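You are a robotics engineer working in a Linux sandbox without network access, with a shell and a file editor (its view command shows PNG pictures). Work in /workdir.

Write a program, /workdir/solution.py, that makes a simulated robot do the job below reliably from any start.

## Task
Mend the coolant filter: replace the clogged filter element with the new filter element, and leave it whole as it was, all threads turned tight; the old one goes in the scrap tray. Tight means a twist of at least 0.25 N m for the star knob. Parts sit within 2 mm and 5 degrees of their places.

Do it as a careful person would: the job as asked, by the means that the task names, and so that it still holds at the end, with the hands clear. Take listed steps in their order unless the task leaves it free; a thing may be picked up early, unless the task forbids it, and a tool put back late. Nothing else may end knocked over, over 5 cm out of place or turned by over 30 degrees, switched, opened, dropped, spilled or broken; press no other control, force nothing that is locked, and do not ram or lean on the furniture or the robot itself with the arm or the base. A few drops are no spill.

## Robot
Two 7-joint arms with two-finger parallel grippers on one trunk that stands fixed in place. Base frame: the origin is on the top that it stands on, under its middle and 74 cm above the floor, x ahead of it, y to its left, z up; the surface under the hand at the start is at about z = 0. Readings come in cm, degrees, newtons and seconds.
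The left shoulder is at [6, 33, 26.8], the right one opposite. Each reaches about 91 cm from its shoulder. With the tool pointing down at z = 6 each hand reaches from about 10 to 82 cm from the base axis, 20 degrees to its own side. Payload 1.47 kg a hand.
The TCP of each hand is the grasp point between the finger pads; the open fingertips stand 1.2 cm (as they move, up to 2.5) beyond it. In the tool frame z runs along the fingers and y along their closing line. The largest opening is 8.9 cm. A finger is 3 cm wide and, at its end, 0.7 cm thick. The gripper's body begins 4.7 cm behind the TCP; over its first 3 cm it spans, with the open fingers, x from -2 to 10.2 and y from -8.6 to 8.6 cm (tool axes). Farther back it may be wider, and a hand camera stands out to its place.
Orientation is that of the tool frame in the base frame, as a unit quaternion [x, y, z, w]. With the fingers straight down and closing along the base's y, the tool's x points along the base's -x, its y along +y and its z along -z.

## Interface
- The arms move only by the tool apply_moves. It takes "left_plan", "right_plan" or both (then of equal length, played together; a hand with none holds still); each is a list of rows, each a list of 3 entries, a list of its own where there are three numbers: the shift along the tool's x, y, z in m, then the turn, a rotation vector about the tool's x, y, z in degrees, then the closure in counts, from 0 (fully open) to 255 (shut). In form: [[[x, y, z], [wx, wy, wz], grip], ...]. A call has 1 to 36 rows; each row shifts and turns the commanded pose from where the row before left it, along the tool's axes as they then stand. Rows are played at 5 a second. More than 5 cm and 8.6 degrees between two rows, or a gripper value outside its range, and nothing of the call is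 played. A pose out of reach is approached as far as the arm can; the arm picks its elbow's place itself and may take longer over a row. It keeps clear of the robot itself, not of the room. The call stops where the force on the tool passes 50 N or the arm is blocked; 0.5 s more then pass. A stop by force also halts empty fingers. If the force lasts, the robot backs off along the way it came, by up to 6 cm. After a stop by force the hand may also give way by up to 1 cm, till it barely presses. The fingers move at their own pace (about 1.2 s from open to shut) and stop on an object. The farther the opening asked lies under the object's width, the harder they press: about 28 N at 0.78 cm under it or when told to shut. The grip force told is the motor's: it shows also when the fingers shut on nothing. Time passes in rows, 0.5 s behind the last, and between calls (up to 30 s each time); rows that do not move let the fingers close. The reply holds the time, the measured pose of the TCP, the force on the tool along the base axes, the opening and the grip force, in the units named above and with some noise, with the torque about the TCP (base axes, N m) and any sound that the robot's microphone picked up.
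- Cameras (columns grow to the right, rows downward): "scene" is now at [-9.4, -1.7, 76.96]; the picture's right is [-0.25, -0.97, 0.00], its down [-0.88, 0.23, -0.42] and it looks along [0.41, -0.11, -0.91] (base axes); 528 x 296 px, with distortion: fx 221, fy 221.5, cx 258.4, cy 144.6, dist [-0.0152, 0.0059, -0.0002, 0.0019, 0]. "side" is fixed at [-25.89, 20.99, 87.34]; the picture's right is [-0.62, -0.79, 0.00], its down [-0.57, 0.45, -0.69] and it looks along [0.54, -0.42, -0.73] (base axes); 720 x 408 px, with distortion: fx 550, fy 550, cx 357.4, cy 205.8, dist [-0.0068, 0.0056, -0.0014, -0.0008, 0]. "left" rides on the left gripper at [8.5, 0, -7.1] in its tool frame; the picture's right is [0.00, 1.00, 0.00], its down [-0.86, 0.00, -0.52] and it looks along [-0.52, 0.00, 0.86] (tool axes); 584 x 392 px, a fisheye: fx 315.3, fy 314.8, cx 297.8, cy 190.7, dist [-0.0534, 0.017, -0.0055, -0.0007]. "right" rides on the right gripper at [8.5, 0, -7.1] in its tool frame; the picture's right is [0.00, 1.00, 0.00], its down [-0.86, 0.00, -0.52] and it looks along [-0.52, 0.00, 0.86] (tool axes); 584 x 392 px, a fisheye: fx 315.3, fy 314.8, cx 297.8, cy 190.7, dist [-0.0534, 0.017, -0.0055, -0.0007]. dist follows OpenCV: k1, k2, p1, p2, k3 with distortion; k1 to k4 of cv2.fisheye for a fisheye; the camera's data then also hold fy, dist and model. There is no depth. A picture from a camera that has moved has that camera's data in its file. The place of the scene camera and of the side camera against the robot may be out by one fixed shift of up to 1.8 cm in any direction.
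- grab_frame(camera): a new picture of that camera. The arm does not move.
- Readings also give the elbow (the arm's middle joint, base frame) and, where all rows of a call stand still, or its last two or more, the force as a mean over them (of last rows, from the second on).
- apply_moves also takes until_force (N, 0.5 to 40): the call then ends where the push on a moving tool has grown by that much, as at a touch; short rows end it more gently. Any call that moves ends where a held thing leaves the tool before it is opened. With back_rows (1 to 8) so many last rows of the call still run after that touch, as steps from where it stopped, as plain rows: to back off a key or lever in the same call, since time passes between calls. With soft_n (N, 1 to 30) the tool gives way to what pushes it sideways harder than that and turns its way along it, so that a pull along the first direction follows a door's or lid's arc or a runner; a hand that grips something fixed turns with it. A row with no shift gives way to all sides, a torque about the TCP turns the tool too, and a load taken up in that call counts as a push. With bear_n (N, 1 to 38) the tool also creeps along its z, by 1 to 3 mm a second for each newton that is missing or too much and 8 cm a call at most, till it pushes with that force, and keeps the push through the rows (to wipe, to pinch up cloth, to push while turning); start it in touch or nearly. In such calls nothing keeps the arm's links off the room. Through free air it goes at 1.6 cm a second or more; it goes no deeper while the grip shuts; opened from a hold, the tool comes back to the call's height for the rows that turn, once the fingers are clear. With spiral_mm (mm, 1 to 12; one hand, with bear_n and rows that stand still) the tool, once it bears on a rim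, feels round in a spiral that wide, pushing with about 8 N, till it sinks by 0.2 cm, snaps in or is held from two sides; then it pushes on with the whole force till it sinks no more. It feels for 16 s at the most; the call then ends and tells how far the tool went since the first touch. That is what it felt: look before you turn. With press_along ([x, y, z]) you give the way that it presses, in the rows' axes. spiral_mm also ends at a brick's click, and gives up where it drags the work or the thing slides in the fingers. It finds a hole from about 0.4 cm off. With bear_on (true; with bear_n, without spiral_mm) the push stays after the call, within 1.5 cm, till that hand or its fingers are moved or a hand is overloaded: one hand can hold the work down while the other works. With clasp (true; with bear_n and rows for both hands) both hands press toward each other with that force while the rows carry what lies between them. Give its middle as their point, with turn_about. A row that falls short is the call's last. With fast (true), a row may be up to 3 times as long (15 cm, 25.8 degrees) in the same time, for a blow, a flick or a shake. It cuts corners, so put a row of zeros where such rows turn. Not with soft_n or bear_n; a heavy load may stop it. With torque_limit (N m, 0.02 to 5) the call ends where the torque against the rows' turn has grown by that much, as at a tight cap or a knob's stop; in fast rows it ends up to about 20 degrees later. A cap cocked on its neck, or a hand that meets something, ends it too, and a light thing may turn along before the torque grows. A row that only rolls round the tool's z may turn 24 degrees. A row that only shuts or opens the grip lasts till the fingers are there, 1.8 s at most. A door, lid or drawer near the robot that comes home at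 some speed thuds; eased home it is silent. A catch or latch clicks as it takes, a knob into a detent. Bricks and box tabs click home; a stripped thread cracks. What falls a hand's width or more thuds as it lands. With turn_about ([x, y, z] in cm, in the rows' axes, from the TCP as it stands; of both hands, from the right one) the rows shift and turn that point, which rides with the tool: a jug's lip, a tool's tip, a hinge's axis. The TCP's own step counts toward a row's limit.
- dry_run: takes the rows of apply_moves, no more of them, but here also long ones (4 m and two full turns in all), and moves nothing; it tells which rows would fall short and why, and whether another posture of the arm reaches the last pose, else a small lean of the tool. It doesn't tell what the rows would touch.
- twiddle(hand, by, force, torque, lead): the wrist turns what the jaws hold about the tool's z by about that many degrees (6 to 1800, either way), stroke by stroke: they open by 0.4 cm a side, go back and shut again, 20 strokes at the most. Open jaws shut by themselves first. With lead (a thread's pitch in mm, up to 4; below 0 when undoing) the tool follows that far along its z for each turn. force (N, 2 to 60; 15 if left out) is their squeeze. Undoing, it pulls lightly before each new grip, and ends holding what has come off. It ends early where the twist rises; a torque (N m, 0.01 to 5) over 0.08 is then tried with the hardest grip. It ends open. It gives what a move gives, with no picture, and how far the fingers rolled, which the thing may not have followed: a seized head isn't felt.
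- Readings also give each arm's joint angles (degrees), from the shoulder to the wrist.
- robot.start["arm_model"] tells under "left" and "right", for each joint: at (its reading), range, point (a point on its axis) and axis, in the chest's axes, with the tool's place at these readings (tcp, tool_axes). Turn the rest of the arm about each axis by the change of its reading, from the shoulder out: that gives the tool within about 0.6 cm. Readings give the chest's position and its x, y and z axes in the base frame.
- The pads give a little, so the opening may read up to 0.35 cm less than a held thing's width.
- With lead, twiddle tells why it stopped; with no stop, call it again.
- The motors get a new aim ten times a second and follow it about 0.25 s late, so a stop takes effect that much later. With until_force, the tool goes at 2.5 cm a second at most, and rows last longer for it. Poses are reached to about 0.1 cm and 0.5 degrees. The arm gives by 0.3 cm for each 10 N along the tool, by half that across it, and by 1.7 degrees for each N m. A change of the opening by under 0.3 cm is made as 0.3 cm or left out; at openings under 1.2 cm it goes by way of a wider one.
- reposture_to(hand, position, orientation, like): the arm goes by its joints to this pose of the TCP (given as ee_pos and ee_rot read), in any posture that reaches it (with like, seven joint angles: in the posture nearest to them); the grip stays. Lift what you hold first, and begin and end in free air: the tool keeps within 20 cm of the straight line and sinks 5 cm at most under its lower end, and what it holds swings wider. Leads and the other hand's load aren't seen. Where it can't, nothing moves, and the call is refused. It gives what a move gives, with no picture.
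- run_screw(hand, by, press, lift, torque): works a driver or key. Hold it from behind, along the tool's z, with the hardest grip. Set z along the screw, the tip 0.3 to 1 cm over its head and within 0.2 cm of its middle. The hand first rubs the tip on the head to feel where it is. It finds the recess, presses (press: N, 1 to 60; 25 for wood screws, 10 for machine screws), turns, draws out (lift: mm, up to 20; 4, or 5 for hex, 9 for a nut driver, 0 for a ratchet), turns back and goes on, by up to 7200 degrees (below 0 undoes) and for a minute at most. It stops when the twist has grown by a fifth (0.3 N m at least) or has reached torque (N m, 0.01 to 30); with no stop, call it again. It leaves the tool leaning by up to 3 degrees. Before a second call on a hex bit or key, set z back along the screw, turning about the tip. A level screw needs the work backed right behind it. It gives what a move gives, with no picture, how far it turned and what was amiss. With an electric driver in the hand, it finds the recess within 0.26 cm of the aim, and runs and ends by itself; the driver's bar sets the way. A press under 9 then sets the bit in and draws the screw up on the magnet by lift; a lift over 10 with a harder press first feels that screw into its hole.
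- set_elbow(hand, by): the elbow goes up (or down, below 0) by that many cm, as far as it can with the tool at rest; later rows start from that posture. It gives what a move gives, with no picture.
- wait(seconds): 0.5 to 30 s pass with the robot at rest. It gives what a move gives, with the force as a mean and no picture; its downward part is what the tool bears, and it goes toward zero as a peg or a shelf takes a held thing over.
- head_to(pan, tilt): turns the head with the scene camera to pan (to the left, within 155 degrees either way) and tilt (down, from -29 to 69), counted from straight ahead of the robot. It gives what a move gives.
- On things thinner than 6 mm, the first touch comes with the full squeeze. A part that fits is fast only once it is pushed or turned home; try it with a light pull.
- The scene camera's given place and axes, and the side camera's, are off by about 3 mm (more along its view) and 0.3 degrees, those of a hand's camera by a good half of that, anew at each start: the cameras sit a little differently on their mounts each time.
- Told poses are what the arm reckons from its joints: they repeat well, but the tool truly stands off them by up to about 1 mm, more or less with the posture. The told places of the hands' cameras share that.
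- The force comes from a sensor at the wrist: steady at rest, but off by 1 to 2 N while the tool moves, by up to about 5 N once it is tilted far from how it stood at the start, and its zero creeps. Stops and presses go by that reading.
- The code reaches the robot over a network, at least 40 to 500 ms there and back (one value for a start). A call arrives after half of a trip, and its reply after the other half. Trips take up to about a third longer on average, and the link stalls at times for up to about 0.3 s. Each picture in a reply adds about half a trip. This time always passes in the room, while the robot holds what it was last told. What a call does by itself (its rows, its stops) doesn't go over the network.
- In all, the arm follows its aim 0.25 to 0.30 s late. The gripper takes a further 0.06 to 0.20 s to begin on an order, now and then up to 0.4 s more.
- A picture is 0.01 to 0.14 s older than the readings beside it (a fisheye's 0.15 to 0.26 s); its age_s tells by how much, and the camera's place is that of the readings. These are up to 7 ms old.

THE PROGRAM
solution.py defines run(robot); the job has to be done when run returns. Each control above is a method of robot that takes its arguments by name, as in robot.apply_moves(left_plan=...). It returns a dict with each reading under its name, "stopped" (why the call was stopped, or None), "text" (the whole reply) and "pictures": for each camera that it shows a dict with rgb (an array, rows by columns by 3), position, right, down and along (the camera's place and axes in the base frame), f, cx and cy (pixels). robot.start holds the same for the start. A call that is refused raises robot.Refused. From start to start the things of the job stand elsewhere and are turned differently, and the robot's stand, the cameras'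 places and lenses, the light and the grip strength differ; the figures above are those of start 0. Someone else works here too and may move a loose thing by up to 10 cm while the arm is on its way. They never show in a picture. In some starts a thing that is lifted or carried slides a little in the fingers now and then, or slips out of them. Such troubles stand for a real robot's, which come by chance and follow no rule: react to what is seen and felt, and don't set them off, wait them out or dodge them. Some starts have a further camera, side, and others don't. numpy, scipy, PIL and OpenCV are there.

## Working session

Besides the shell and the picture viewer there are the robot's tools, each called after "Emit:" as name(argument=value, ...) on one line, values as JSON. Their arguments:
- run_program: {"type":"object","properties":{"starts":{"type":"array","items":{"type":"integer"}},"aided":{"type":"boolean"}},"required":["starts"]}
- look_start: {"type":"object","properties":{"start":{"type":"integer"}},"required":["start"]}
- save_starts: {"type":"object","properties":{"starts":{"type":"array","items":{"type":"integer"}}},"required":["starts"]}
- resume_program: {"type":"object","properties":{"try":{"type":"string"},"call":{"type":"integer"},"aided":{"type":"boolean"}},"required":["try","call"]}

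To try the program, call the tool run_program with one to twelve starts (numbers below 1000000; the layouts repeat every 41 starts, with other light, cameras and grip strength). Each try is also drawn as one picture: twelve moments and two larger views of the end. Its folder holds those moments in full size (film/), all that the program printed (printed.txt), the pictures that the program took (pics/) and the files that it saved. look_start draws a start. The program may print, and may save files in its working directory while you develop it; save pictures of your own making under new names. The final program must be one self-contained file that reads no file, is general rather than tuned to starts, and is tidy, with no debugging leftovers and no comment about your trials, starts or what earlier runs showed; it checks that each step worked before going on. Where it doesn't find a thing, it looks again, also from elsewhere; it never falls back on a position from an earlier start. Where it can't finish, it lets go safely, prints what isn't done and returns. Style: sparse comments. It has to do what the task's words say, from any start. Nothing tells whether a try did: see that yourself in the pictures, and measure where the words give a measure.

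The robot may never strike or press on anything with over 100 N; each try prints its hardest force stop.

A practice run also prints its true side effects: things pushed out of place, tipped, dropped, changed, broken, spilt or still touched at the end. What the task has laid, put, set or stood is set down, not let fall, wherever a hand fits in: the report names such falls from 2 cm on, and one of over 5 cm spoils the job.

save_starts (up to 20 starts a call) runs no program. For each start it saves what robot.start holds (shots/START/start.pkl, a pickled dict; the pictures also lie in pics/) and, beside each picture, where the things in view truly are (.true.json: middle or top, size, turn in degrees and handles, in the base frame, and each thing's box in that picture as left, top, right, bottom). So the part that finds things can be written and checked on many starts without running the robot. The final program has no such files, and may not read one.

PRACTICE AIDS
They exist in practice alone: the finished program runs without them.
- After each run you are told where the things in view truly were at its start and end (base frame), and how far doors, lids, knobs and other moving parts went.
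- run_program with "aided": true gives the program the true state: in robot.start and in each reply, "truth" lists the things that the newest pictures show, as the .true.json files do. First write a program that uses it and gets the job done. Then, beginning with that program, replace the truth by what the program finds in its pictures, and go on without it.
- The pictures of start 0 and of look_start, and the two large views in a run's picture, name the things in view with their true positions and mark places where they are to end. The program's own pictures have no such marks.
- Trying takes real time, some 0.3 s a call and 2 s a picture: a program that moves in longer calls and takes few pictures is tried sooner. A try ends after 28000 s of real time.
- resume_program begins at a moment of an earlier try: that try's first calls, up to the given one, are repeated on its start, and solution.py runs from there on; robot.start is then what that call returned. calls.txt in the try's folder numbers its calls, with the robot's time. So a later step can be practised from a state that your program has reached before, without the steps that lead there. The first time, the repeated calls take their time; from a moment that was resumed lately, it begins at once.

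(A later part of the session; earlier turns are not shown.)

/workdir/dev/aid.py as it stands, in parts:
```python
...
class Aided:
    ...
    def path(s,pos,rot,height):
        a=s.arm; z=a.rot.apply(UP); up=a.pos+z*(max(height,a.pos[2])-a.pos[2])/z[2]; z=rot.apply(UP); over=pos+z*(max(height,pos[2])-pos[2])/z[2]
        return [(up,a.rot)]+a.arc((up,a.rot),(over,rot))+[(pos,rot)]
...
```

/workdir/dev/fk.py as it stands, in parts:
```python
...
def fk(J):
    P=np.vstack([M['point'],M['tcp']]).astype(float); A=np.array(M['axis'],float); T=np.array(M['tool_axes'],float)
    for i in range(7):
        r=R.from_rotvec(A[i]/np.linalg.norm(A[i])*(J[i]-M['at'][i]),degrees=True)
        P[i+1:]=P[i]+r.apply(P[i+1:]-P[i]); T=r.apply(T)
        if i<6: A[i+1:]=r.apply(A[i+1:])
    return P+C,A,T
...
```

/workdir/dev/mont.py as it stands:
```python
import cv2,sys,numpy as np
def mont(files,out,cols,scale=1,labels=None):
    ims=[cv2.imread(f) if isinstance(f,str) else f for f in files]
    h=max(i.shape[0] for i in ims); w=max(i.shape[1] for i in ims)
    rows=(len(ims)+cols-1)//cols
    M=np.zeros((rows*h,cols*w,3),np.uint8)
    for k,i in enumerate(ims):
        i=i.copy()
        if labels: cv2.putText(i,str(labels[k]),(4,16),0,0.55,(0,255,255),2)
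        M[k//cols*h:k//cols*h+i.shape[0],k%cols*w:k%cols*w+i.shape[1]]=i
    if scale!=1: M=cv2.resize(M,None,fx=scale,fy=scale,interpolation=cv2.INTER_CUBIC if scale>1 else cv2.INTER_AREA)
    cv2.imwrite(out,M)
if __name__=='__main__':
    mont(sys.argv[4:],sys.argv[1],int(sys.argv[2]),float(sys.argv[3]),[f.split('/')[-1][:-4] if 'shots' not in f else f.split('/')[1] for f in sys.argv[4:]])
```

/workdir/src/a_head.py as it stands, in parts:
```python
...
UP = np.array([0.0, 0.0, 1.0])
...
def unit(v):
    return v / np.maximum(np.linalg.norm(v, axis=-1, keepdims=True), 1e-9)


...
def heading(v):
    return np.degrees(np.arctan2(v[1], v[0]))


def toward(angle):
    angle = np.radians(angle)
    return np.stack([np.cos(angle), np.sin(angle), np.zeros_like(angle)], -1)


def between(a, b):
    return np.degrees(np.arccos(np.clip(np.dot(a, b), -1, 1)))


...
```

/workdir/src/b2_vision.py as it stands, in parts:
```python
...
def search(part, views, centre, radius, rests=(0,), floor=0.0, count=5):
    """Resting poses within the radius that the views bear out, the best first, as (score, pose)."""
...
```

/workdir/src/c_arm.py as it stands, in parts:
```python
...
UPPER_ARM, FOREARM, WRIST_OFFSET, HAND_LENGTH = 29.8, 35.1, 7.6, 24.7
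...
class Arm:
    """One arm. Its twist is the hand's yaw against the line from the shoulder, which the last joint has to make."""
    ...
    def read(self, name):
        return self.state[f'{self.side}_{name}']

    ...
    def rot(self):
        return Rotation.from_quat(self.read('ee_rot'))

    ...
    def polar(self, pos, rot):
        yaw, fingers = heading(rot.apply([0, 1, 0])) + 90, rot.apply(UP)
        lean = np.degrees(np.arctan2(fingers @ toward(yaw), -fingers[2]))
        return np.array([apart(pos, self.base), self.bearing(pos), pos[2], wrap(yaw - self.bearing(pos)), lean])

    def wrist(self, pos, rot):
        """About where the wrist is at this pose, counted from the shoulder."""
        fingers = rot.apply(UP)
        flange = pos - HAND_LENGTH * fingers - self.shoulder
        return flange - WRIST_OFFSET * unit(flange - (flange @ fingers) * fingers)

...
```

```bash
cd /workdir && cat src/b2_vision.py
```

```text
# ---------------------------------------------------------------- seeing

def ramp(value, width):
    return np.clip(0.5 + value / width, 0, 1).astype(np.float32)


def colour_maps(rgb):
    """How well each pixel fits each colour, judged against the green of the bench."""
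    log = np.log(cv2.GaussianBlur(rgb, (0, 0), 0.6) + 4)
    u, v, light = log[..., 0] - log[..., 1], log[..., 2] - log[..., 1], log.mean(-1)
    green = cv2.blur(np.where((abs(u - v) < 0.5) & (light > 3.4), -u - v, -1), (7, 7))
    bench = green > np.percentile(green, 93) - 0.16      # the greenest large area, whatever the camera's cast
    u, v, light = (c - np.median(c[bench]) for c in (u, v, light))
    warm, ungreen = u - v, ramp(u + 0.35 * v - 0.125, 0.08)
    red = ramp(u - 0.65, 0.2) * ramp(v + 0.2 * u, 0.15)
    copper = np.maximum(ramp(warm - 0.42, 0.2), ramp(light - 0.4, 0.2) * ramp(warm - 0.14, 0.08)) * ungreen * (1 - red)
    return {
        'bench': (1 - ungreen) * ramp(0.32 - abs(warm), 0.1) * ramp(light + 1.4, 0.3),
        'bare': ramp(0.055 - u - 0.35 * v, 0.04) * ramp(0.2 - abs(warm), 0.1) * ramp(0.7 - abs(light + 0.3), 0.2),
        'blue': ramp(-warm - 0.3, 0.2),
        'red': red,
        'copper': copper,
        'shiny': np.maximum(copper, 0.7 * ramp(-0.6 - light, 0.4)),
        'tan': ungreen * ramp(warm - 0.2, 0.12) * ramp(0.85 - warm, 0.2) * ramp(light + 1.2, 0.3),
        'brown': ungreen * ramp(warm - 0.15, 0.15) * ramp(-0.8 - light, 0.4) * (1 - red),
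        'white': ungreen * ramp(0.28 - abs(warm - 0.07), 0.12) * ramp(light + 0.15, 0.4),
        'grey': ungreen * ramp(0.3 - abs(warm - 0.2), 0.15) * ramp(0.2 - light, 0.3) * ramp(light + 1.9, 0.4),
        'black': ungreen * ramp(0.22 - abs(warm - 0.05), 0.12) * ramp(0.15 - light, 0.3),
        'hole': ramp(-0.6 - light, 1.2),
    }


def finger_boxes(width):
    """Finger, knuckle and palm on the +y side as (x, y, z) ranges in the tool frame."""
    half, reach = width / 2, finger_reach(width)
    return (((-1.55, 1.55), (half, half + 0.8), (reach - 4, reach)),
            ((-1.55, 1.55), (half, half + 1.7), (reach - 5, reach - 1.6)),
            ((-1.8, 1.8), (half + 0.3, half + 3.6), (-6, reach - 3.6)),
            ((-2.0, 2.0), (0, 8.6), (-6, -4.4)))


class View:
    """A picture with its camera; for a hand's camera also the tool's pose and the camera's mounting error."""

    def __init__(self, picture, arm=None):
        self.rgb = np.asarray(picture['rgb'], np.float32)
        self.told = np.array(picture['position'], float), np.array([picture[k] for k in ('right', 'down', 'along')])
        self.focal = np.array([picture['f'], picture.get('fy', picture['f'])])
        self.middle = np.array([picture['cx'], picture['cy']])
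        self.dist = np.array(picture.get('dist', np.zeros(5)), float)
        self.fisheye = picture.get('model') == 'fisheye'
        self.correct(np.zeros(6) if arm is None else arm.camera_error)
        self.maps = colour_maps(self.rgb)
        self.tone = np.sqrt(cv2.GaussianBlur(self.rgb, (0, 0), 0.6) + 4)
        self.clear = np.ones(self.rgb.shape[:2], np.float32)
        if self.fisheye:
            rows, cols = np.indices(self.clear.shape)
            self.clear[np.hypot(cols - self.middle[0], rows - self.middle[1]) > 0.97 * self.focal[0]] = 0
        if arm is not None:
            self.tool = Pose(arm.pos, arm.rot)
            for box in finger_boxes(arm.width):
                corners = np.stack(np.meshgrid(*(np.linspace(*r, 4) for r in box)), -1).reshape(-1, 3)
                self.hide(corners)
                self.hide(corners * [1, -1, 1])

    def correct(self, error):
        place, axes = self.told
        self.eye = place + error[:3] @ axes
        self.axes = Rotation.from_rotvec(error[3:] @ axes).apply(axes)

    def hide(self, points):
        """Count what lies behind the hull of these points of the tool frame as out of sight."""
        pixels = self.project(self.tool.foot + self.tool.rot.apply(points))
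        hull = cv2.convexHull(np.round(pixels[pixels[:, 0] > -900]).astype(np.int32))
        cv2.fillConvexPoly(self.clear, hull, 0)
        cv2.polylines(self.clear, [hull], True, 0, 2)

    def project(self, points):
        p, k = (points - self.eye) @ self.axes.T, self.dist
        off = np.maximum(np.hypot(p[..., 0], p[..., 1]), 1e-9)
        angle = np.arctan2(off, p[..., 2])
        if self.fisheye:
            t = angle ** 2
            flat = p[..., :2] * (angle * (1 + t * (k[0] + t * (k[1] + t * (k[2] + t * k[3])))) / off)[..., None]
        else:
            x, y = (p[..., i] / np.maximum(p[..., 2], 1e-3) for i in (0, 1))
            t = np.minimum(x * x + y * y, 9)
            gain = 1 + t * (k[0] + t * (k[1] + t * k[4]))
            flat = np.stack([x * gain + 2 * k[2] * x * y + k[3] * (t + 2 * x * x),
                             y * gain + 2 * k[3] * x * y + k[2] * (t + 2 * y * y)], -1)
        pixels = flat * self.focal + self.middle
        pixels[angle > (1.45 if self.fisheye else 1.05)] = -999
        return pixels.astype(np.float32)

    @staticmethod
    def sample(image, pixels):
        return cv2.remap(image, pixels, None, cv2.INTER_LINEAR)

    def plan_view(self, colours, points):
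        """The colours' maps and what is in sight, at a grid of points."""
        pixels = self.project(points)
        clear = self.sample(self.clear, pixels)
        return np.max([self.sample(self.maps[c], pixels) for c in colours], 0) * clear, clear


def plane_grid(centre, radius, step, z):
    ticks = np.arange(-radius, radius + step / 2, step)
    return np.stack(np.meshgrid(centre[0] + ticks, centre[1] + ticks, [z], indexing='ij'), -1)[:, :, 0]


def star(drum, angle):
    """The drum's radius at these angles, in radians."""
    inward = abs((drum.lobes * angle / np.pi + 1) % 2 - 1)
    return drum.radius + bool(drum.lobes) * (0.18 - 0.36 * inward)


def cast(part, pose, eye, rays):
    """For each ray the number of the drum that it meets first: -1 for none, -2 for a bore."""
    turn = pose.rot.as_matrix()
    o, d = (eye - pose.foot) @ turn, rays @ turn
    flat = d[..., 0] ** 2 + d[..., 1] ** 2 + 1e-12
    nearest = -(o[0] * d[..., 0] + o[1] * d[..., 1]) / flat
    miss = o[0] ** 2 + o[1] ** 2 - nearest ** 2 * flat
    rise = np.where(abs(d[..., 2]) < 1e-9, 1e-9, d[..., 2])
    first, label = np.full(flat.shape, np.inf), np.full(flat.shape, -1)
    for i, drum in enumerate(part.drums):
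        half = np.sqrt(np.maximum(drum.radius ** 2 - miss, 0) / flat)
        ends = (drum.low - o[2]) / rise, (drum.high - o[2]) / rise
        enter = np.maximum(nearest - half, np.minimum(*ends))
        hit = (enter < np.minimum(nearest + half, np.maximum(*ends))) & (enter < first)
        first[hit], label[hit] = enter[hit], i
        if drum.bore:
            on_end = hit & (enter == ends[i > 0])
            label[on_end & (miss + (enter - nearest) ** 2 * flat < drum.bore ** 2)] = -2
    return label


class Patch:
    """A small square of a view round a point, on which poses of a part are scored by their colours."""

    def __init__(self, view, part, centre, margin, size=44):
        self.part, self.eye = part, view.eye
        sight = unit(centre - view.eye)
        across = unit(np.cross(sight, view.axes[1]))
        ticks = np.linspace(-1, 1, size) * (np.hypot(part.radius, part.height / 2) + margin)
        points = centre + ticks[None, :, None] * across + ticks[:, None, None] * np.cross(sight, across)
        self.rays, pixels = points - view.eye, view.project(points)
        self.clear = view.sample(view.clear, pixels)
        self.fits = [view.sample(view.maps[d.colour], pixels) for d in part.drums]
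        self.alike = np.max(self.fits, 0)
        self.bore = np.maximum(view.sample(view.maps['hole'], pixels), 0.5 * self.alike)

    def score(self, pose):
        """Near 1 where the part covers its colours and no more of them lie round it; and the share in sight."""
        label = cast(self.part, pose, self.eye, self.rays)
        covered = label != -1
        inside = covered * self.clear
        if inside.sum() < 8:
            return 0.0, 0.0
        fit = np.select([label == -2] + [label == i for i in range(len(self.fits))], [self.bore] + self.fits)
        rim = (cv2.dilate(covered.astype(np.uint8), np.ones((5, 5))) > covered) * self.clear
        value = (fit * inside).sum() / inside.sum() - 0.6 * (self.alike * rim).sum() / (rim.sum() + 1)
        return value, inside.sum() / covered.sum()


def agreement(patches, pose):
    values, shares = np.array([p.score(pose) for p in patches]).T
    return (values * shares ** 2).sum() / max((shares ** 2).sum() + 0.1, 0.6)


def likeness(part, views, pose):
    return agreement([Patch(v, part, pose.at(part.height / 2), 0.8 * part.radius + 0.5) for v in views], pose)


def hull_points(part, pose, margin=0.0):
    ring = toward(np.arange(0, 360, 30))
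    local = [(d.radius + margin) * ring + z * UP for d in part.drums for z in (d.low, d.high)]
    return pose.foot + pose.rot.apply(np.vstack(local))


def outline(part, pose, eye):
    """Visible points on the borders of the part's colours, their outward normals and the colour inside."""
    angle = (np.arange(56) + 0.5) * 2 * np.pi / 56
    turn = pose.rot.as_matrix()
    local_eye = (eye - pose.foot) @ turn
    points, tangents, colours, lobed = [], [], [], []
    for drum in part.drums:
        def ring(a, z):
            return star(drum, a)[:, None] * toward(np.degrees(a)) + z * UP
        curves = [(ring(angle, z), ring(angle + 0.01, z) - ring(angle - 0.01, z), drum.colour)
                  for z in (drum.low, drum.high)]
        away = np.hypot(*local_eye[:2])
        if away > drum.radius and not drum.lobes:
            heights = np.arange(drum.low + 0.15, drum.high, 0.3)[:, None] * UP
            for side in (1, -1):
                graze = toward(heading(local_eye) + side * np.degrees(np.arccos(drum.radius / away)))
                curves.append((drum.radius * graze + heights, UP + 0 * heights, drum.colour))
        if drum.bore and drum.low > 0 and drum.colour in ('black', 'blue'):
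            round_ = toward(np.degrees(angle[::2]))
            curves.append((drum.bore * round_ + drum.high * UP, np.cross(UP, round_), 'hole'))
        for curve, tangent, colour in curves:
            points.append(curve)
            tangents.append(tangent)
            colours += [colour] * len(curve)
            lobed += [drum.lobes > 0 and colour != 'hole'] * len(curve)
    local, colours, lobed = np.vstack(points), np.array(colours), np.array(lobed)
    points = local @ turn.T + pose.foot
    normals = unit(np.cross(np.vstack(tangents) @ turn.T, points - eye))

    # A lobed rim is judged by the round rim that stands for it.
    mean_radius = max([d.radius for d in part.drums if d.lobes] + [0])
    radial = unit(local * [1, 1, 0])
    tests = np.where(lobed[:, None], (mean_radius * radial + local * UP) @ turn.T + pose.foot, points)
    across = np.where(lobed[:, None], unit(np.cross(np.cross(UP, radial) @ turn.T, tests - eye)), normals)
    names = np.array([d.colour for d in part.drums] + ['hole', ''])
    behind, ahead = (names[cast(part, pose, eye, tests + s * across - eye)] == colours for s in (-0.02, 0.02))
    keep = (behind != ahead) & (colours != 'shiny')
    return points[keep], (normals * np.where(behind, 1, -1)[:, None])[keep], colours[keep]


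def edge_offsets(view, points, normals, colours, reach):
    """How far along each normal, in pixels, the picture has the border, and how clearly."""
    scale = np.linalg.norm(points - view.eye, axis=1) / view.focal[0]
    steps = np.arange(-reach - 2, reach + 2.1, 0.5)
    pixels = view.project(points[:, None] + (scale[:, None] * steps)[..., None] * normals[:, None])
    tone, fit = view.sample(view.tone, pixels), np.zeros(pixels.shape[:2])
    for colour in set(colours):
        fit[colours == colour] = view.sample(view.maps[colour], pixels)[colours == colour]
    jump = np.linalg.norm(tone[:, 2:] - tone[:, :-2], axis=-1)[:, 2:-2]
    inner, outer = (np.pad(fit, ((0, 0), (1, 1)), 'edge')[:, s] for s in (slice(0, -8), slice(8, None)))
    clear = cv2.erode(view.sample(view.clear, pixels), np.ones((1, 5)))[:, 3:-3] > 0.99
    steps = steps[3:-3]
    peak = (jump[:, 1:-1] >= jump[:, :-2]) & (jump[:, 1:-1] > jump[:, 2:])
    merit = np.minimum(jump, 2.0) * (0.08 + np.maximum(inner - outer, 0) + 0.15 * inner) * clear
    merit = (merit * np.exp(-0.5 * (steps / (reach + 1)) ** 2))[:, 1:-1] * peak
    rows, best = np.arange(len(points)), merit.argmax(1) + 1
    a, b, c = (jump[rows, best + i] for i in (-1, 0, 1))
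    offsets = steps[best] + 0.25 * np.clip((c - a) / np.maximum(2 * b - a - c, 1e-6), -1, 1)
    return offsets, np.clip(merit.max(1) / 0.3, 0, 1), scale, clear[:, len(steps) // 2]


def refine(part, views, guess, shift, turn, calibrate=None, reaches=(7, 7, 5, 3, 3, 2, 2)):
    """Fit the outline to the pictures' edges. shift and turn are the doubts about the guess along its own axes.

    With calibrate (an arm) its camera's mounting error is fitted too. Returns the pose and the share of the
    outline that lies on an edge.
    """
    doubt = np.r_[shift, np.radians(turn), [0.25] * 3, [0.004] * 3]
    state, pose, frame = np.zeros(12), guess, guess.rot.as_matrix()
    if calibrate is None:
        doubt[6:] = 1e-7
    else:
        state[6:] = calibrate.camera_error
    pivot = part.height / 2
    quality = 0.0
    for reach in reaches:
        normal, side = np.diag(1 / doubt ** 2), -state / doubt ** 2
        good = total = 0
        for view in views:
            points, normals, colours = outline(part, pose, view.eye)
            if not len(points):
                continue
            offsets, clarity, scale, clear = edge_offsets(view, points, normals, colours, reach)
            slope = np.c_[normals @ frame, np.cross(points - pose.at(pivot), normals) @ frame,
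                          -normals @ view.axes.T, -np.cross(points - view.eye, normals) @ view.axes.T] / scale[:, None]
            weight = 0.5 * clarity / (1 + (offsets / (0.3 * reach)) ** 2)
            normal += slope.T @ (slope * weight[:, None])
            side += slope.T @ (weight * offsets)
            good += (clarity * (abs(offsets) < 1.2))[clear].sum()
            total += clear.sum()
        quality = good / max(total, 15)
        state += np.linalg.solve(normal, side)
        rot = guess.rot * Rotation.from_rotvec(state[3:6])
        pose = Pose(guess.at(pivot) + frame @ state[:3] - rot.apply(pivot * UP), rot)
        if calibrate is not None:
            calibrate.camera_error = state[6:].copy()
            for view in views:
                view.correct(state[6:])
    return pose, quality


def settle(part, views, guess, shift, turn, **options):
    """refine(), tried at several spins where the part has lobes."""
    if not any(d.lobes for d in part.drums):
        return refine(part, views, guess, shift, (*turn, 1e-3), **options)
    spun = (Pose(guess.foot, guess.rot * Rotation.from_euler('z', a, degrees=True)) for a in np.arange(4) * LOBE / 4)
    return max((refine(part, views, pose, shift, (*turn, 15), **options) for pose in spun), key=lambda r: r[1])


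def resting(part, place, tilt, bearing=0.0):
    """The part at rest on the point, with its middle above it."""
    rot = Rotation.from_euler('ZY', [bearing, tilt], degrees=True)
    return Pose(place + part.sag(tilt) * UP - rot.apply(part.height / 2 * UP) * [1, 1, 0], rot)


def spots_like(part, view, centre, radius, floor, tilt, count):
    """Places on the floor where the view shows a patch of about the part's colours and size."""
    step, size = part.radius / 4, part.radius * (1.3 if part.tall and tilt else 1)
    z = resting(part, floor * UP, tilt).at(part.height / 2)[2]
    colours = {d.colour for d in part.drums}
    if part in (OLD, NEW) and not tilt:
        z, colours = floor + part.height, {part.drums[-1].colour}
    grid = plane_grid(centre, radius + 2 * size, step, z)
    seen, _ = view.plan_view(colours, grid)
    response = cv2.GaussianBlur(seen, (0, 0), 0.55 * size / step) - cv2.GaussianBlur(seen, (0, 0), 1.2 * size / step)
    peaks = (response == cv2.dilate(response, np.ones((5, 5)))) & (response > 0.08)
    peaks &= np.linalg.norm(grid[..., :2] - centre[:2], axis=-1) <= radius
    return [at_height(p, floor) for p in grid[peaks][np.argsort(-response[peaks])[:count]]]


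def climb(part, patches, place, tilt, bearing, steps):
    """Shift and turn a resting pose to where it scores best."""
    best = agreement(patches, resting(part, place, tilt, bearing))
    for step in steps:
        moves = [(step * toward(a), 0) for a in (0, 90, 180, 270)]
        moves += [(0, s * 30 * step / part.radius) for s in (1, -1) if tilt % 180]
        for _ in range(3):
            before = best
            for shift, turn in moves:
                value = agreement(patches, resting(part, place + shift, tilt, bearing + turn))
                if value > best:
                    best, place, bearing = value, place + shift, bearing + turn
            if best == before:
                break
    return best, place, tilt, bearing


def search(part, views, centre, radius, rests=(0,), floor=0.0, count=5):
    """Resting poses within the radius that the views bear out, the best first, as (score, pose)."""
    places = []
    for view in views:
        for tilt in (0, 90) if part.tall and len(rests) > 1 else rests[:1]:
            for place in spots_like(part, view, centre, radius, floor, tilt, count):
                if all(apart(place, other) > 0.6 * part.radius for other in places):
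                    places.append(place)
    trials = []
    for place in places:
        patches = [Patch(v, part, place + min(part.height, 3 * part.radius) / 2 * UP, 0.8 * part.radius + 0.5) for v in views]
        patches = [p for p in patches if p.clear.mean() > 0.2]
        if patches:
            starts = [sorted(((agreement(patches, resting(part, place, tilt, b)), b)
                              for b in (range(0, 360, 30) if tilt % 180 else [0])), reverse=True) for tilt in rests]
            trials.append((max(starts)[0][0], place, patches, starts))
    found = []
    steps = part.radius * np.array([0.3, 0.12, 0.05])
    for _, place, patches, starts in sorted(trials, key=lambda t: -t[0])[:count]:
        for tilt, bearings in zip(rests, starts):
            rough = [climb(part, patches, place, tilt, b, steps[:1]) for _, b in bearings[:12 if radius < 10 else 3]]
            for _, *state in sorted(rough, key=lambda r: -r[0])[:2]:
                score, *state = climb(part, patches, *state, steps[1:])
                found.append((score, resting(part, *state)))
    distinct = []
    for score, pose in sorted(found, key=lambda f: -f[0]):
        if all(apart(pose.foot, p.foot) > 0.6 * part.radius or between(pose.axis, p.axis) > 20 for _, p in distinct):
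            distinct.append((score, pose))
    return distinct


def find_tray(views, centre, radius):
    """The red tray, or None."""
    grid = plane_grid(centre, radius + 10, 0.5, 1.7)
    red, clear = np.sum([view.plan_view(['red'], grid) for view in views], 0)
    evidence = (2 * red - clear) / np.maximum(clear, 1)
    best, tray = 0.3, None
    for yaw in range(0, 180, 5):
        outside = Block(np.zeros(3), 0, 0, TRAY, yaw).distance(plane_grid((0, 0), 11, 0.5, 0))
        kernel = ramp(0.4 - outside, 0.8)
        response = cv2.filter2D(evidence, -1, kernel / kernel.sum(), borderType=cv2.BORDER_CONSTANT)
        if response.max() > best:
            middle = at_height(grid.reshape(-1, 3)[response.argmax()], TRAY_FLOOR)
            best, tray = response.max(), Block(middle, TRAY_TOP, 0, TRAY, yaw, hollow=True)
    return tray


def find_base(views, axis):
    """The plate, the block and the ports that the filter stands on."""
    grid = plane_grid(axis, 9, 0.2, PLATE_TOP)
    bench = np.max([view.plan_view(['bench'], grid)[0] for view in views], 0)
    yaw = min(range(180), key=lambda a: np.sum(bench * ramp(-Block(axis, 0, 0.3, PLATE, a).distance(grid), 1)))
    return [Block(axis, top, 0, half, yaw) for top, half in ((PLATE_TOP, PLATE), (BLOCK_TOP, BLOCK), (2.9, PORTS))]
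```

```bash
cd /workdir && cat dev/el2.py dev/fk.py | head -90; cat dev/wrap.py; cat dev/sim.py; ls runs 2>/dev/null | tail -5; ls
```

```text
import sys; sys.path.insert(0,'dev')
exec(open('dev/off.py').read())
import re,pickle
from fk import fk,s as S,M
class R: start=S
arm=Arm(R,'left'); print(M['range'])
for run in sorted(glob.glob('runs/023_*'))+sorted(glob.glob('runs/017_*')):
    L=[]
    for l in open(run+'/log.txt'):
        m=re.search(r'^(\d+) (\S+) .* l .* J (\[[^\]]*\])',l)
        if not m: continue
        J=eval(m[3]); P,A,T=fk(J); L.append((int(m[1]),m[2],J,arm.polar(P[7],Rotation.from_matrix(T.T)),P[3]-arm.shoulder))
    i=0; o=[]
    while i<len(L):
        if abs(L[i][3][4])>18:
            j=i
            while j<len(L) and abs(L[j][3][4])>4: j+=1
            k=min(range(i,j),key=lambda k:L[k][3][2]); p=L[k][3]; J=L[k][2]; A=L[min(j,len(L)-1)][2]
            t=(round(p[0]),round(p[3]/15),round(p[4]/10))
            if t not in [x[0] for x in o]: o.append((t,f"r{p[0]:.0f} t{p[3]:.0f} l{p[4]:.0f} J5,6 {J[4]},{J[5]}"+(f" FLIP{A[4]},{A[5]}" if abs(A[4])>60 or A[5]<0 else '')))
            i=j
        i+=1
    if o: print(run[5:].replace('_start','/'),' | '.join(x[1] for x in o[:7]))
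import pickle,glob,numpy as np,re,sys
from scipy.spatial.transform import Rotation as R
np.set_printoptions(precision=1,suppress=True,linewidth=200)
s=pickle.load(open(sorted(glob.glob('shots/*/start.pkl'))[0],'rb')); M=s['arm_model']['left']; C=np.array(s['chest position'])
def fk(J):
    P=np.vstack([M['point'],M['tcp']]).astype(float); A=np.array(M['axis'],float); T=np.array(M['tool_axes'],float)
    for i in range(7):
        r=R.from_rotvec(A[i]/np.linalg.norm(A[i])*(J[i]-M['at'][i]),degrees=True)
        P[i+1:]=P[i]+r.apply(P[i+1:]-P[i]); T=r.apply(T)
        if i<6: A[i+1:]=r.apply(A[i+1:])
    return P+C,A,T
def link_pts(J):
    P,A,T=fk(J); w=P[4]; ax=A[4]; corner=w+((P[3]-w)@ax)*ax
    return P[3],corner,w,P[7]
if __name__=='__main__':
    for J in ([90,-37,-57,166,-14,3,-33],[88,-39,-50,163,-13,8,-30],[85,-42,-48,164,-14,10,-29],[101,-14,-62,167,-13,-8,-14],[170,-20,-126,165,7,-26,-32],[23,-18,35,139,12,56,78],[61,63,30,24,-26,96,-82]):
        print(J,*link_pts(J), 'wrist dist',np.linalg.norm(link_pts(J)[2]-[6,33,26.8]).round(1))
    for f in sorted(glob.glob('runs/016_*/log.txt')):
        Js=[eval(m) for m in re.findall(r' l .* J (\[[^\]]*\])',open(f).read())]
        L=np.array([link_pts(J) for J in Js]); Js=np.array(Js)
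        print(f[5:17],'corner min',L[:,1].min(0),'max',L[:,1].max(0),'J4',Js[:,3].min(),Js[:,3].max(),'J2',Js[:,1].min(),Js[:,1].max(),'J3',Js[:,2].min(),Js[:,2].max())


# ================================================================ dev wrapper
import json, time, sys, pickle, base64, zlib, traceback
np.set_printoptions(precision=2, suppress=True, linewidth=200)
ALL = {p.name: p for p in (KNOB, COLLAR, BOWL, RETAINER, OLD, NEW)}
class Cap(BaseException): pass
class Spy:
    def __init__(s, r):
        s.r = r; s.start = r.start; s.Refused = r.Refused; s.log = open('log.txt', 'w'); s.n = CONF.get('n0', 0); s.pics = []; s.last = r.start
        s.t0 = time.time(); s.T = {}; s.seen = set(); s.dry = 0; s.job = None; s.cur = 0; s.real = {}
    def say(s, *a):
        print(f'[{s.n} t{s.last["time"]:.0f}]', *a, flush=True); print('#', *a, file=s.log); s.log.flush()
    def __getattr__(s, name):
        def f(**k):
            s.n += 1
            if time.time() - s.t0 > CONF.get('cap', 2400) or s.n > 3500: raise Cap()
            fr = sys._getframe(1); who = []
            while fr:
                if fr.f_code.co_name not in ('f', 'play', 'follow', 'run', 'step', 'w', 'real_run', '<module>') and 'self' in fr.f_locals and isinstance(fr.f_locals['self'], (Job, Arm)): who.append(fr.f_code.co_name)
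                fr = fr.f_back
            who = '<'.join(who[:4]); t = time.time()
            try: o = getattr(s.r, name)(**k)
            except s.Refused as e:
                print(s.n, who, name, 'REFUSED', e, file=s.log); raise
            s.real[name] = s.real.get(name, 0) + time.time() - t
            if name == 'grab_frame':
                s.seen = {t['name'] for t in o.get('truth') or []}; s.T.update({t['name']: t for t in o.get('truth') or []})
                j = s.job
                s.pics.append(dict(n=s.n, cam=k['camera'], label=who, truth=o.get('truth'), err=list(j.arm.camera_error), load=j.load and j.load.part.name, state={a: b for a, b in s.last.items() if a.startswith(('left_', 'right_', 'time'))})); json.dump(s.pics, open('pics.json', 'w'))
                print(s.n, who, 'PIC', file=s.log)
            elif name == 'dry_run':
                if 'fall short' in o['text']: print(s.n, who, 'dry', o['text'][:170].replace('\n', ' '), file=s.log)
            else:
                s.last = o; h = 'right' if 'right_plan' in k or k.get('hand') == 'right' else 'left'
                extra = [l for l in o['text'].split('\n') if not l.startswith(('left_', 'right_', 'time:', 'chest', 'head pan', 'left joints allow', 'right joints allow'))]
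                print(s.n, who, name[:5], h[0], {a: b for a, b in k.items() if 'plan' not in a and a not in ('hand', 'like', 'orientation', 'position')} or '', 't', o['time'], o[h + '_ee_pos'], 'F', o.get(h + '_mean force', o[h + '_wrist_force']), 'Tz', o[h + '_ft_torque'][2], 'w', o[h + '_gripper_width'], o[h + '_grip_force'], 'J', [round(x) for x in o[h + '_joint angles']], ' / '.join(extra)[:260], file=s.log)
            s.log.flush(); return o
        return f
    def err(s, part, pose):
        t = s.T.get(part.name)
        if pose is None or t is None: return f'{pose and pose.at(part.height / 2)} truth {t and (t["centre"], t["tilt"])}'
        return f'{pose.at(part.height / 2)} err {pose.at(part.height / 2) - t["centre"]} tilt {pose.tilt:.0f}/{t["tilt"]}' + ('' if part.name in s.seen else ' (unseen)')
def dump(j):
    return dict(where={p.name: (q.foot, q.rot.as_quat()) for p, q in j.where.items()}, unsure=[p.name for p in j.unsure], side=j.arm.side, err=j.arm.camera_error, closure=j.arm.closure,
                rest={k: v for k, v in vars(j).items() if k not in ('robot', 'arms', 'arm', 'where', 'unsure', 'space', 'load', 'spoilt_moves', 'base', 'tray')}, free=j.space.free, base=[vars(b) for b in j.base], tray=vars(j.tray), room=j.arm.elbow_room)
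def undump(j, d):
    j.where = {ALL[n]: Pose(f, Rotation.from_quat(q)) for n, (f, q) in d['where'].items()}; j.unsure = {ALL[n] for n in d['unsure']}
    j.arm = next(a for a in j.arms if a.side == d['side']); j.arm.camera_error = d['err']; j.arm.closure = d['closure']; vars(j).update(d['rest']); j.space.free = d['free']; j.base = [Block(**b) for b in d['base']]; j.tray = Block(**d['tray']); j.arm.elbow_room = d['room']
def after(name, fn):
    orig = getattr(Job, name)
    def w(self, *a, **k):
        o = orig(self, *a, **k); fn(self, self.robot, o, *a); return o
    setattr(Job, name, w)
def held(j): return Pose(j.arm.pos, j.arm.rot) * j.load.pose
after('find_filter', lambda j, s, o: s.say('axis', j.axis, 'err', j.axis[:2] - s.T['filter bowl']['centre'][:2] if 'filter bowl' in s.T else '', 'base', j.base[0].yaw, 'room', j.arm.elbow_room, 'cam', j.arm.camera_error[:3], np.degrees(j.arm.camera_error[3:])))
after('seek_tray', lambda j, s, o, *a: s.say('tray', j.tray.middle, j.tray.yaw, s.T.get('scrap tray', {}).get('centre'), s.T.get('scrap tray', {}).get('yaw')))
after('seek', lambda j, s, o, p: s.say('seek', p.name, s.err(p, j.where[p])))
after('inspect', lambda j, s, o, p, place, *a: s.say('  inspect', p.name, place, '->', round(o[0], 2), s.err(p, o[1])))
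after('confirm', lambda j, s, o, p: s.say('  confirm', p.name, o, s.err(p, j.where[p])))
after('note_load', lambda j, s, o, p, *a: s.say('  took', p.name, 'w', j.arm.width, s.err(p, held(j)), 'seen-taken', j.load.seen.at(p.height / 2) - j.load.taken.at(p.height / 2), round(slant(j.load.seen.axis) - slant(j.load.taken.axis), 1)))
after('check_load', lambda j, s, o: s.say('  load', j.load.part.name, 'w', j.arm.width, s.err(j.load.part, held(j)), 'SLID' * (j.load.pose is not j.load.taken), 'UNSURE' * (not j.load.sure)))
def chosen(j, s, m, *a):
    if m and j.base and (m.cost > 4 and len(a) > 1 or j.load and abs(slant(j.load.pose.axis)) > 8): s.say('    move', round(m.cost, 1), 'polar', j.arm.polar(m.pos, m.rot).round(), 'overhang', round(j.arm.overhang(m.pos, m.rot)))
after('choose', chosen)
_init, _steps = Job.__init__, Job.steps
def init(self, robot):
    _init(self, robot); robot.job = self
    if 'state' in CONF: undump(self, pickle.loads(zlib.decompress(base64.b64decode(CONF['state']))))
def steps(self):
    def one(i, name, fn):
        s = self.robot; s.cur = i; s.say(f'STEP {i} {name}  real {time.time() - s.t0:.0f}')
        if i: pickle.dump((s.n, dump(self)), open(f'ck{i}.pkl', 'wb'))
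        if i >= CONF.get('stop', 99): raise Cap()
        fn()
    for i, (name, fn) in enumerate(_steps(self)):
        if i >= CONF.get('step', 0): yield name, partial(one, i, name, fn)
Job.__init__, Job.steps = init, steps
real_run = run
def run(robot):
    out = sys.stdout; sys.stdout = open('notes.txt', 'w'); s = Spy(robot)
    if CONF.get('noside'): s.start = {**s.start, 'pictures': {k: v for k, v in s.start['pictures'].items() if k != 'side'}}
    try: real_run(s)
    except Cap: print('CAP reached')
    except Exception: traceback.print_exc(file=sys.stdout)
    s.say('END real', round(time.time() - s.t0), {k: round(v) for k, v in s.real.items()}, 'cpu', round(time.process_time()))
    sys.stdout.close(); sys.stdout = out; print(''.join(l[:110].rstrip() + '\n' for l in open('notes.txt') if not l.startswith(('[', '  ')))[-500:])
import sys; sys.path.insert(0,'dev')
exec(open('dev/off.py').read())
import pickle
from fk import s as S
class Fake:
    class Refused(Exception): pass
    def __init__(s): s.start=dict(S); s.st=dict(S); s.n=0; s.worst=-99; s.job=None
    def out(s):
        a=s.job.arms[0]; pos,rot=np.array(s.st['left_ee_pos']),Rotation.from_quat(s.st['left_ee_rot'])
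        s.st['left_elbow']=a.shoulder+[0,0,29]; s.st.update(stopped=None,text=''); return dict(s.st)
    def apply_moves(s,left_plan,**k):
        assert 0<len(left_plan)<=36; s.n+=1; pos,rot=np.array(s.st['left_ee_pos'],float),Rotation.from_quat(s.st['left_ee_rot']); a=s.job.arm
        for sh,tu,g in left_plan:
            assert np.linalg.norm(sh)<=.05 and np.linalg.norm(tu)<=24
            pos=pos+rot.apply(np.array(sh)*100); rot=rot*Rotation.from_rotvec(tu,degrees=True); s.worst=max(s.worst,a.overhang(pos,rot))
        s.st.update(left_ee_pos=pos,left_ee_rot=rot.as_quat(),left_gripper_width=8.9-g*.0349 if g<255 else s.w); o=s.out()
        if 'until_force' in k and s.job.load: o['stopped']='force'; o['left_ee_pos']=s.st['left_ee_pos']=pos+1.2*UP
        return o
    def dry_run(s,left_plan):
        pos,rot=np.array(s.st['left_ee_pos'],float),Rotation.from_quat(s.st['left_ee_rot']); assert len(left_plan)<=36
        for sh,tu,g in left_plan:
            pos=pos+rot.apply(np.array(sh)*100); rot=rot*Rotation.from_rotvec(tu,degrees=True)
            if not 17<np.linalg.norm(s.job.arm.wrist(pos,rot))<64.5: return dict(text='fall short')
        return dict(text='')
    def set_elbow(s,**k): return s.out()
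    def reposture_to(s,position,orientation,**k): s.st.update(left_ee_pos=position,left_ee_rot=orientation); return s.out()
class V:
    def plan_view(s,c,d): return np.ones(d.shape[:2]),np.ones(d.shape[:2])
def note_load(j,part,pose,gap):
    j.in_hand=lambda p,v,g:(g,1); j.look=lambda:None; _nl(j,part,pose,gap)
_nl=Job.note_load; Job.note_load=note_load; Job.confirm=lambda j,p:True; Job.check_load=lambda j:V()
Job.seek=lambda j,p:j.unsure.discard(p)
_ch=Job.choose
def ch(j,moves,*a,**k):
    m=_ch(j,moves,*a,**k)
    if m: j.robot.w=m.width or j.robot.w; j.log.append(f"{'put' if j.load else 'GET'} {m.cost:.0f} r{j.arm.polar(m.pos,m.rot)[0]:.0f} t{j.arm.polar(m.pos,m.rot)[3]:.0f} l{j.arm.polar(m.pos,m.rot)[4]:.0f}")
    if m and not j.load:
        pts=np.vstack([p+m.rot.apply(hand_points(round(m.gap,1))) for p in (m.pos,m.hover)]); dd=[(round(t.depth(pts),1),round(t.top)) for t in j.things(a[0])+j.body() if t.depth(pts)>.8]
        sp=j.space.clash(pts); st=max(j.strain(m.pos,m.rot),j.strain(m.hover,m.rot))
        if dd or sp>3 or st>4: j.log[-1]+=f' <{dd} sp{sp:.0f} st{st:.0f}>'.replace('np.float64','')
    return m
Job.choose=ch
def make(run):
    r=Fake(); j=r.job=Job(r); d=pickle.load(open(f'runs/{run}/ck4.pkl','rb'))[1]; j.arm=j.arms[0]; j.axis=d['rest']['axis']; j.space.free=d['free']
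    j.where={PARTS[n]:Pose(f,Rotation.from_quat(q)) for n,(f,q) in d['where'].items()}; j.tray=Block(d['rest']['tray'],3,0,TRAY,90,True)
    j.base=[Block(j.axis,top,0,half,90) for top,half in ((PLATE_TOP,PLATE),(BLOCK_TOP,BLOCK),(2.9,PORTS))]
    j.arm.elbow_room=max(j.space.extent(1)-33-ELBOW_GAP,0); j.arm.state=r.reposture_to(at_height(j.axis,25),attitude(j.arm.bearing(j.axis)).as_quat()); j.log=[]; return r,j
if __name__=='__main__':
    rng=np.random.default_rng(int(sys.argv[1]))
    for run in ('017_start9','017_start36','017_start28'):
        for k in range(10):
            r,j=make(run); part=[KNOB,COLLAR,BOWL,RETAINER,NEW][k%5]; tilt=rng.choice(part.rests[1:] if part is not COLLAR else [0])
            for _ in range(999):
                place=j.axis+rng.uniform(5,8 if k<5 else 30)*toward(rng.uniform(0,360)); pose=resting(part,place,tilt,rng.uniform(0,360)); h=hull_points(part,pose)
                if all(b.depth(h)<1 for b in j.things(part)+j.body()) and place[0]>0: break
            j.where[part]=pose; t=time.time()
            try:
                for n in range(4):
                    j.grasp(part); j.lift()
                    if j.load.is_square(): break
                    j.set_down()
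            except Trouble as e: j.log.append(str(e))
            print(run[9:],part.name.split()[-1][:4],tilt,(place-j.axis)[:2].round(),'|',' ; '.join(j.log),'| over',round(r.worst),'calls',r.n,f'{time.time()-t:.0f}s')
023_start36
023_start4
023_start43
023_start5
023_start9
build.py
dev
my_k.png
my_plan.png
pics
runs
shots
solution.py
src
src_014
src_017
start0
v
```

```bash
cd /workdir && cat > dev/el4.py <<'E'
import sys; sys.path.insert(0,'dev')
exec(open('dev/off.py').read())
import re,pickle
from fk import fk,s as S,M
class R: start=S
arm=Arm(R,'left')
def model(pos,rot):
    w=arm.wrist(pos,rot); span=np.linalg.norm(w)
    rise=np.arcsin(w[2]/span)+np.arccos(np.clip((UPPER_ARM**2+span**2-FOREARM**2)/(2*UPPER_ARM*span),-1,1))
    out=toward(heading(w)); e=UPPER_ARM*(np.cos(rise)*out+np.sin(rise)*UP)
    side=np.cross(UP,out); f=Rotation.from_rotvec(12.5*side,degrees=True).apply(unit(w-e)); z=rot.apply(UP)
    return e+arm.shoulder,w+arm.shoulder,z@f,z@np.cross(f,side)*-1,z@side
seen=set()
for run in sorted(glob.glob('runs/023_*')):
    for l in open(run+'/log.txt'):
        m=re.search(r'^(\d+) (\S+) .* l .* J (\[[^\]]*\])',l)
        if not m: continue
        J=eval(m[3]); P,A,T=fk(J); rot=Rotation.from_matrix(T.T); p=arm.polar(P[7],rot)
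        key=(round(p[0]/12),round(p[3]/60),round(p[4]/25))
        if key in seen or p[2]>15 or (abs(p[4])<20 and key[1]): continue
        seen.add(key); e,w,a,b,c=model(P[7],rot)
        print(f'r{p[0]:.0f} z{p[2]:.0f} t{p[3]:.0f} l{p[4]:.0f} J5 {J[4]} J6 {J[5]} ang {between(A[4]/np.linalg.norm(A[4]),T[2]):.0f} | model bend {np.degrees(np.arctan2(b,a)):.0f} side {np.degrees(np.arcsin(c)):.0f} J5 {np.degrees(np.arctan2(c,b)):.0f} | derr e {np.linalg.norm(e-P[3]):.0f} w {np.linalg.norm(w-P[4]):.0f}')
E
python3 dev/el4.py | sort | head -60
```

```text
r17 z15 t-137 l35 J5 4 J6 80 ang 100 | model bend 82 side -11 J5 -11 | derr e 8 w 1
r18 z13 t-138 l46 J5 10 J6 83 ang 97 | model bend 84 side -12 J5 -12 | derr e 4 w 2
r21 z11 t-146 l35 J5 11 J6 74 ang 106 | model bend 74 side -10 J5 -10 | derr e 1 w 1
r21 z7 t-145 l58 J5 17 J6 85 ang 95 | model bend 84 side -12 J5 -12 | derr e 2 w 3
r29 z12 t-0 l1 J5 -10 J6 44 ang 136 | model bend 44 side -0 J5 -0 | derr e 4 w 1
r29 z3 t-9 l-32 J5 -1 J6 61 ang 119 | model bend 61 side 3 J5 3 | derr e 1 w 0
r32 z11 t-151 l-21 J5 -33 J6 24 ang 156 | model bend 21 side 13 J5 34 | derr e 1 w 3
r33 z12 t-7 l-20 J5 -3 J6 65 ang 115 | model bend 65 side 2 J5 2 | derr e 0 w 0
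r41 z8 t100 l-20 J5 32 J6 38 ang 142 | model bend 33 side -20 J5 -33 | derr e 0 w 3
r42 z11 t0 l0 J5 -1 J6 41 ang 139 | model bend 41 side 0 J5 0 | derr e 0 w 0
r45 z11 t-159 l-21 J5 -28 J6 16 ang 164 | model bend 14 side 9 J5 34 | derr e 0 w 3
r45 z11 t159 l-22 J5 28 J6 15 ang 165 | model bend 13 side -9 J5 -34 | derr e 0 w 3
r45 z8 t-29 l-14 J5 -17 J6 58 ang 122 | model bend 56 side 6 J5 7 | derr e 4 w 2
r47 z13 t0 l48 J5 0 J6 -35 ang 145 | model bend -35 side -0 J5 -180 | derr e 0 w 0
r47 z14 t0 l36 J5 3 J6 -8 ang 172 | model bend -8 side 0 J5 178 | derr e 0 w 0
r48 z15 t-0 l-0 J5 -3 J6 51 ang 129 | model bend 51 side -0 J5 -1 | derr e 1 w 0
r53 z12 t32 l-21 J5 20 J6 79 ang 101 | model bend 77 side -9 J5 -10 | derr e 4 w 2
r57 z13 t15 l46 J5 -14 J6 -19 ang 161 | model bend -20 side 14 J5 144 | derr e 11 w 2
r57 z15 t15 l34 J5 -15 J6 4 ang 176 | model bend 3 side 11 J5 74 | derr e 4 w 2
r57 z4 t-125 l-20 J5 -46 J6 35 ang 145 | model bend 25 side 18 J5 37 | derr e 5 w 4
r57 z8 t-0 l-20 J5 -12 J6 81 ang 99 | model bend 80 side 1 J5 1 | derr e 3 w 1
r59 z11 t52 l-21 J5 -1 J6 78 ang 102 | model bend 79 side -14 J5 -15 | derr e 4 w 0
r65 z14 t0 l-0 J5 -18 J6 67 ang 113 | model bend 65 side 0 J5 0 | derr e 5 w 1
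r68 z13 t-1 l-1 J5 -24 J6 74 ang 106 | model bend 71 side 1 J5 1 | derr e 5 w 1
r71 z13 t0 l24 J5 -3 J6 29 ang 151 | model bend 29 side -0 J5 -0 | derr e 1 w 0
r71 z8 t-0 l48 J5 -4 J6 -18 ang 162 | model bend -18 side 0 J5 180 | derr e 0 w 1
```

```bash
cd /workdir && python3 - <<'E'
import re
L=[l for l in open('runs/023_start4/log.txt')]
prev=None
for i,l in enumerate(L):
    m=re.search(r'J (\[[^\]]*\])',l)
    if m and ' l ' in l:
        J=eval(m[1])
        if abs(J[4])>100:
            for x in L[i-22:i+3]:
                mm=re.search(r'^(\d+) (\S+) .* t \S+ (\[[^\]]*\]).*J (\[[^\]]*\])(.*)',x)
                print((f'{mm[1]} {mm[2][:30]} {mm[3]} {mm[4]} {mm[5][:60]}' if mm else x[:110].rstrip()))
            break
E
```

```text
# DROP filter bowl at [21.54 -1.02 23.7 ]
343 grip<seek<one [21.53, -1.02, 23.69] [49, -19, 15, 134, 5, 64, -20]  
345 attempt<survey<seek<one [21.63, -1.07, 29.99] [64, -20, 2, 125, 1, 75, -121]  
346 look<look_past_load<survey<seek PIC
348 attempt<survey<seek<one [21.5, -1.0, 29.91] [46, -21, 16, 126, 6, 75, -6]  
349 look<look_past_load<survey<seek PIC
351 attempt<survey<seek<one [21.45, -1.01, 30.07] [26, -25, 33, 125, 14, 77, 108]  
352 look<look_past_load<survey<seek PIC
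354 attempt<inspect<seek<one [42.36, 24.99, 20.03] [7, -17, 5, 139, 2, 58, 63]  
355 look<inspect<seek<one PIC
357 attempt<inspect<seek<one [36.89, 12.52, 20.02] [34, -17, 0, 139, -1, 58, -64]  
358 look<inspect<seek<one PIC
#   inspect filter bowl [37.96 19.46  2.9 ] -> 1.33 [37.87 19.5   2.87] err [-0.03 -0.   -0.03] tilt 90/90
# seek filter bowl [37.87 19.5   2.87] err [-0.03 -0.   -0.03] tilt 90/90
#     move 15.2 polar [  34.  -23.    4. -153.  -32.] overhang -14
360 attempt<grasp<take<one [34.4, 19.27, 14.69] [41, -32, -13, 162, -19, 42, -134]  
361 raise_elbow<attempt<grasp<take [34.42, 19.28, 14.71] [40, -32, -13, 162, -19, 42, -134]  left hand out of reach, approached as far as the arm can: r
362 attempt<grasp<take<one [34.47, 19.31, 11.63] [32, -30, -4, 171, -33, 24, -121]  
363 attempt<grasp<take<one [34.42, 19.21, 8.4] [-6, -26, 30, 173, -70, 2, -82]  
364 look<confirm<grasp<take PIC
#   confirm filter bowl True [38.08 19.45  2.87] err [ 0.18 -0.05 -0.03] tilt 90/90
365 attempt<grasp<take<one [34.65, 19.21, 8.4] [-6, -25, 29, 173, -70, 2, -83]  
366 feel<grasp<take<one [37.53, 19.45, 3.65] [-22, -2, 44, 158, -119, 13, -38]  
367 attempt<trim<grasp<take [37.61, 19.41, 3.76] [-22, -2, 44, 159, -117, 14, -40]  
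368 attempt<trim<grasp<take [37.51, 19.43, 3.76] [-22, -2, 43, 158, -117, 13, -40]  
```

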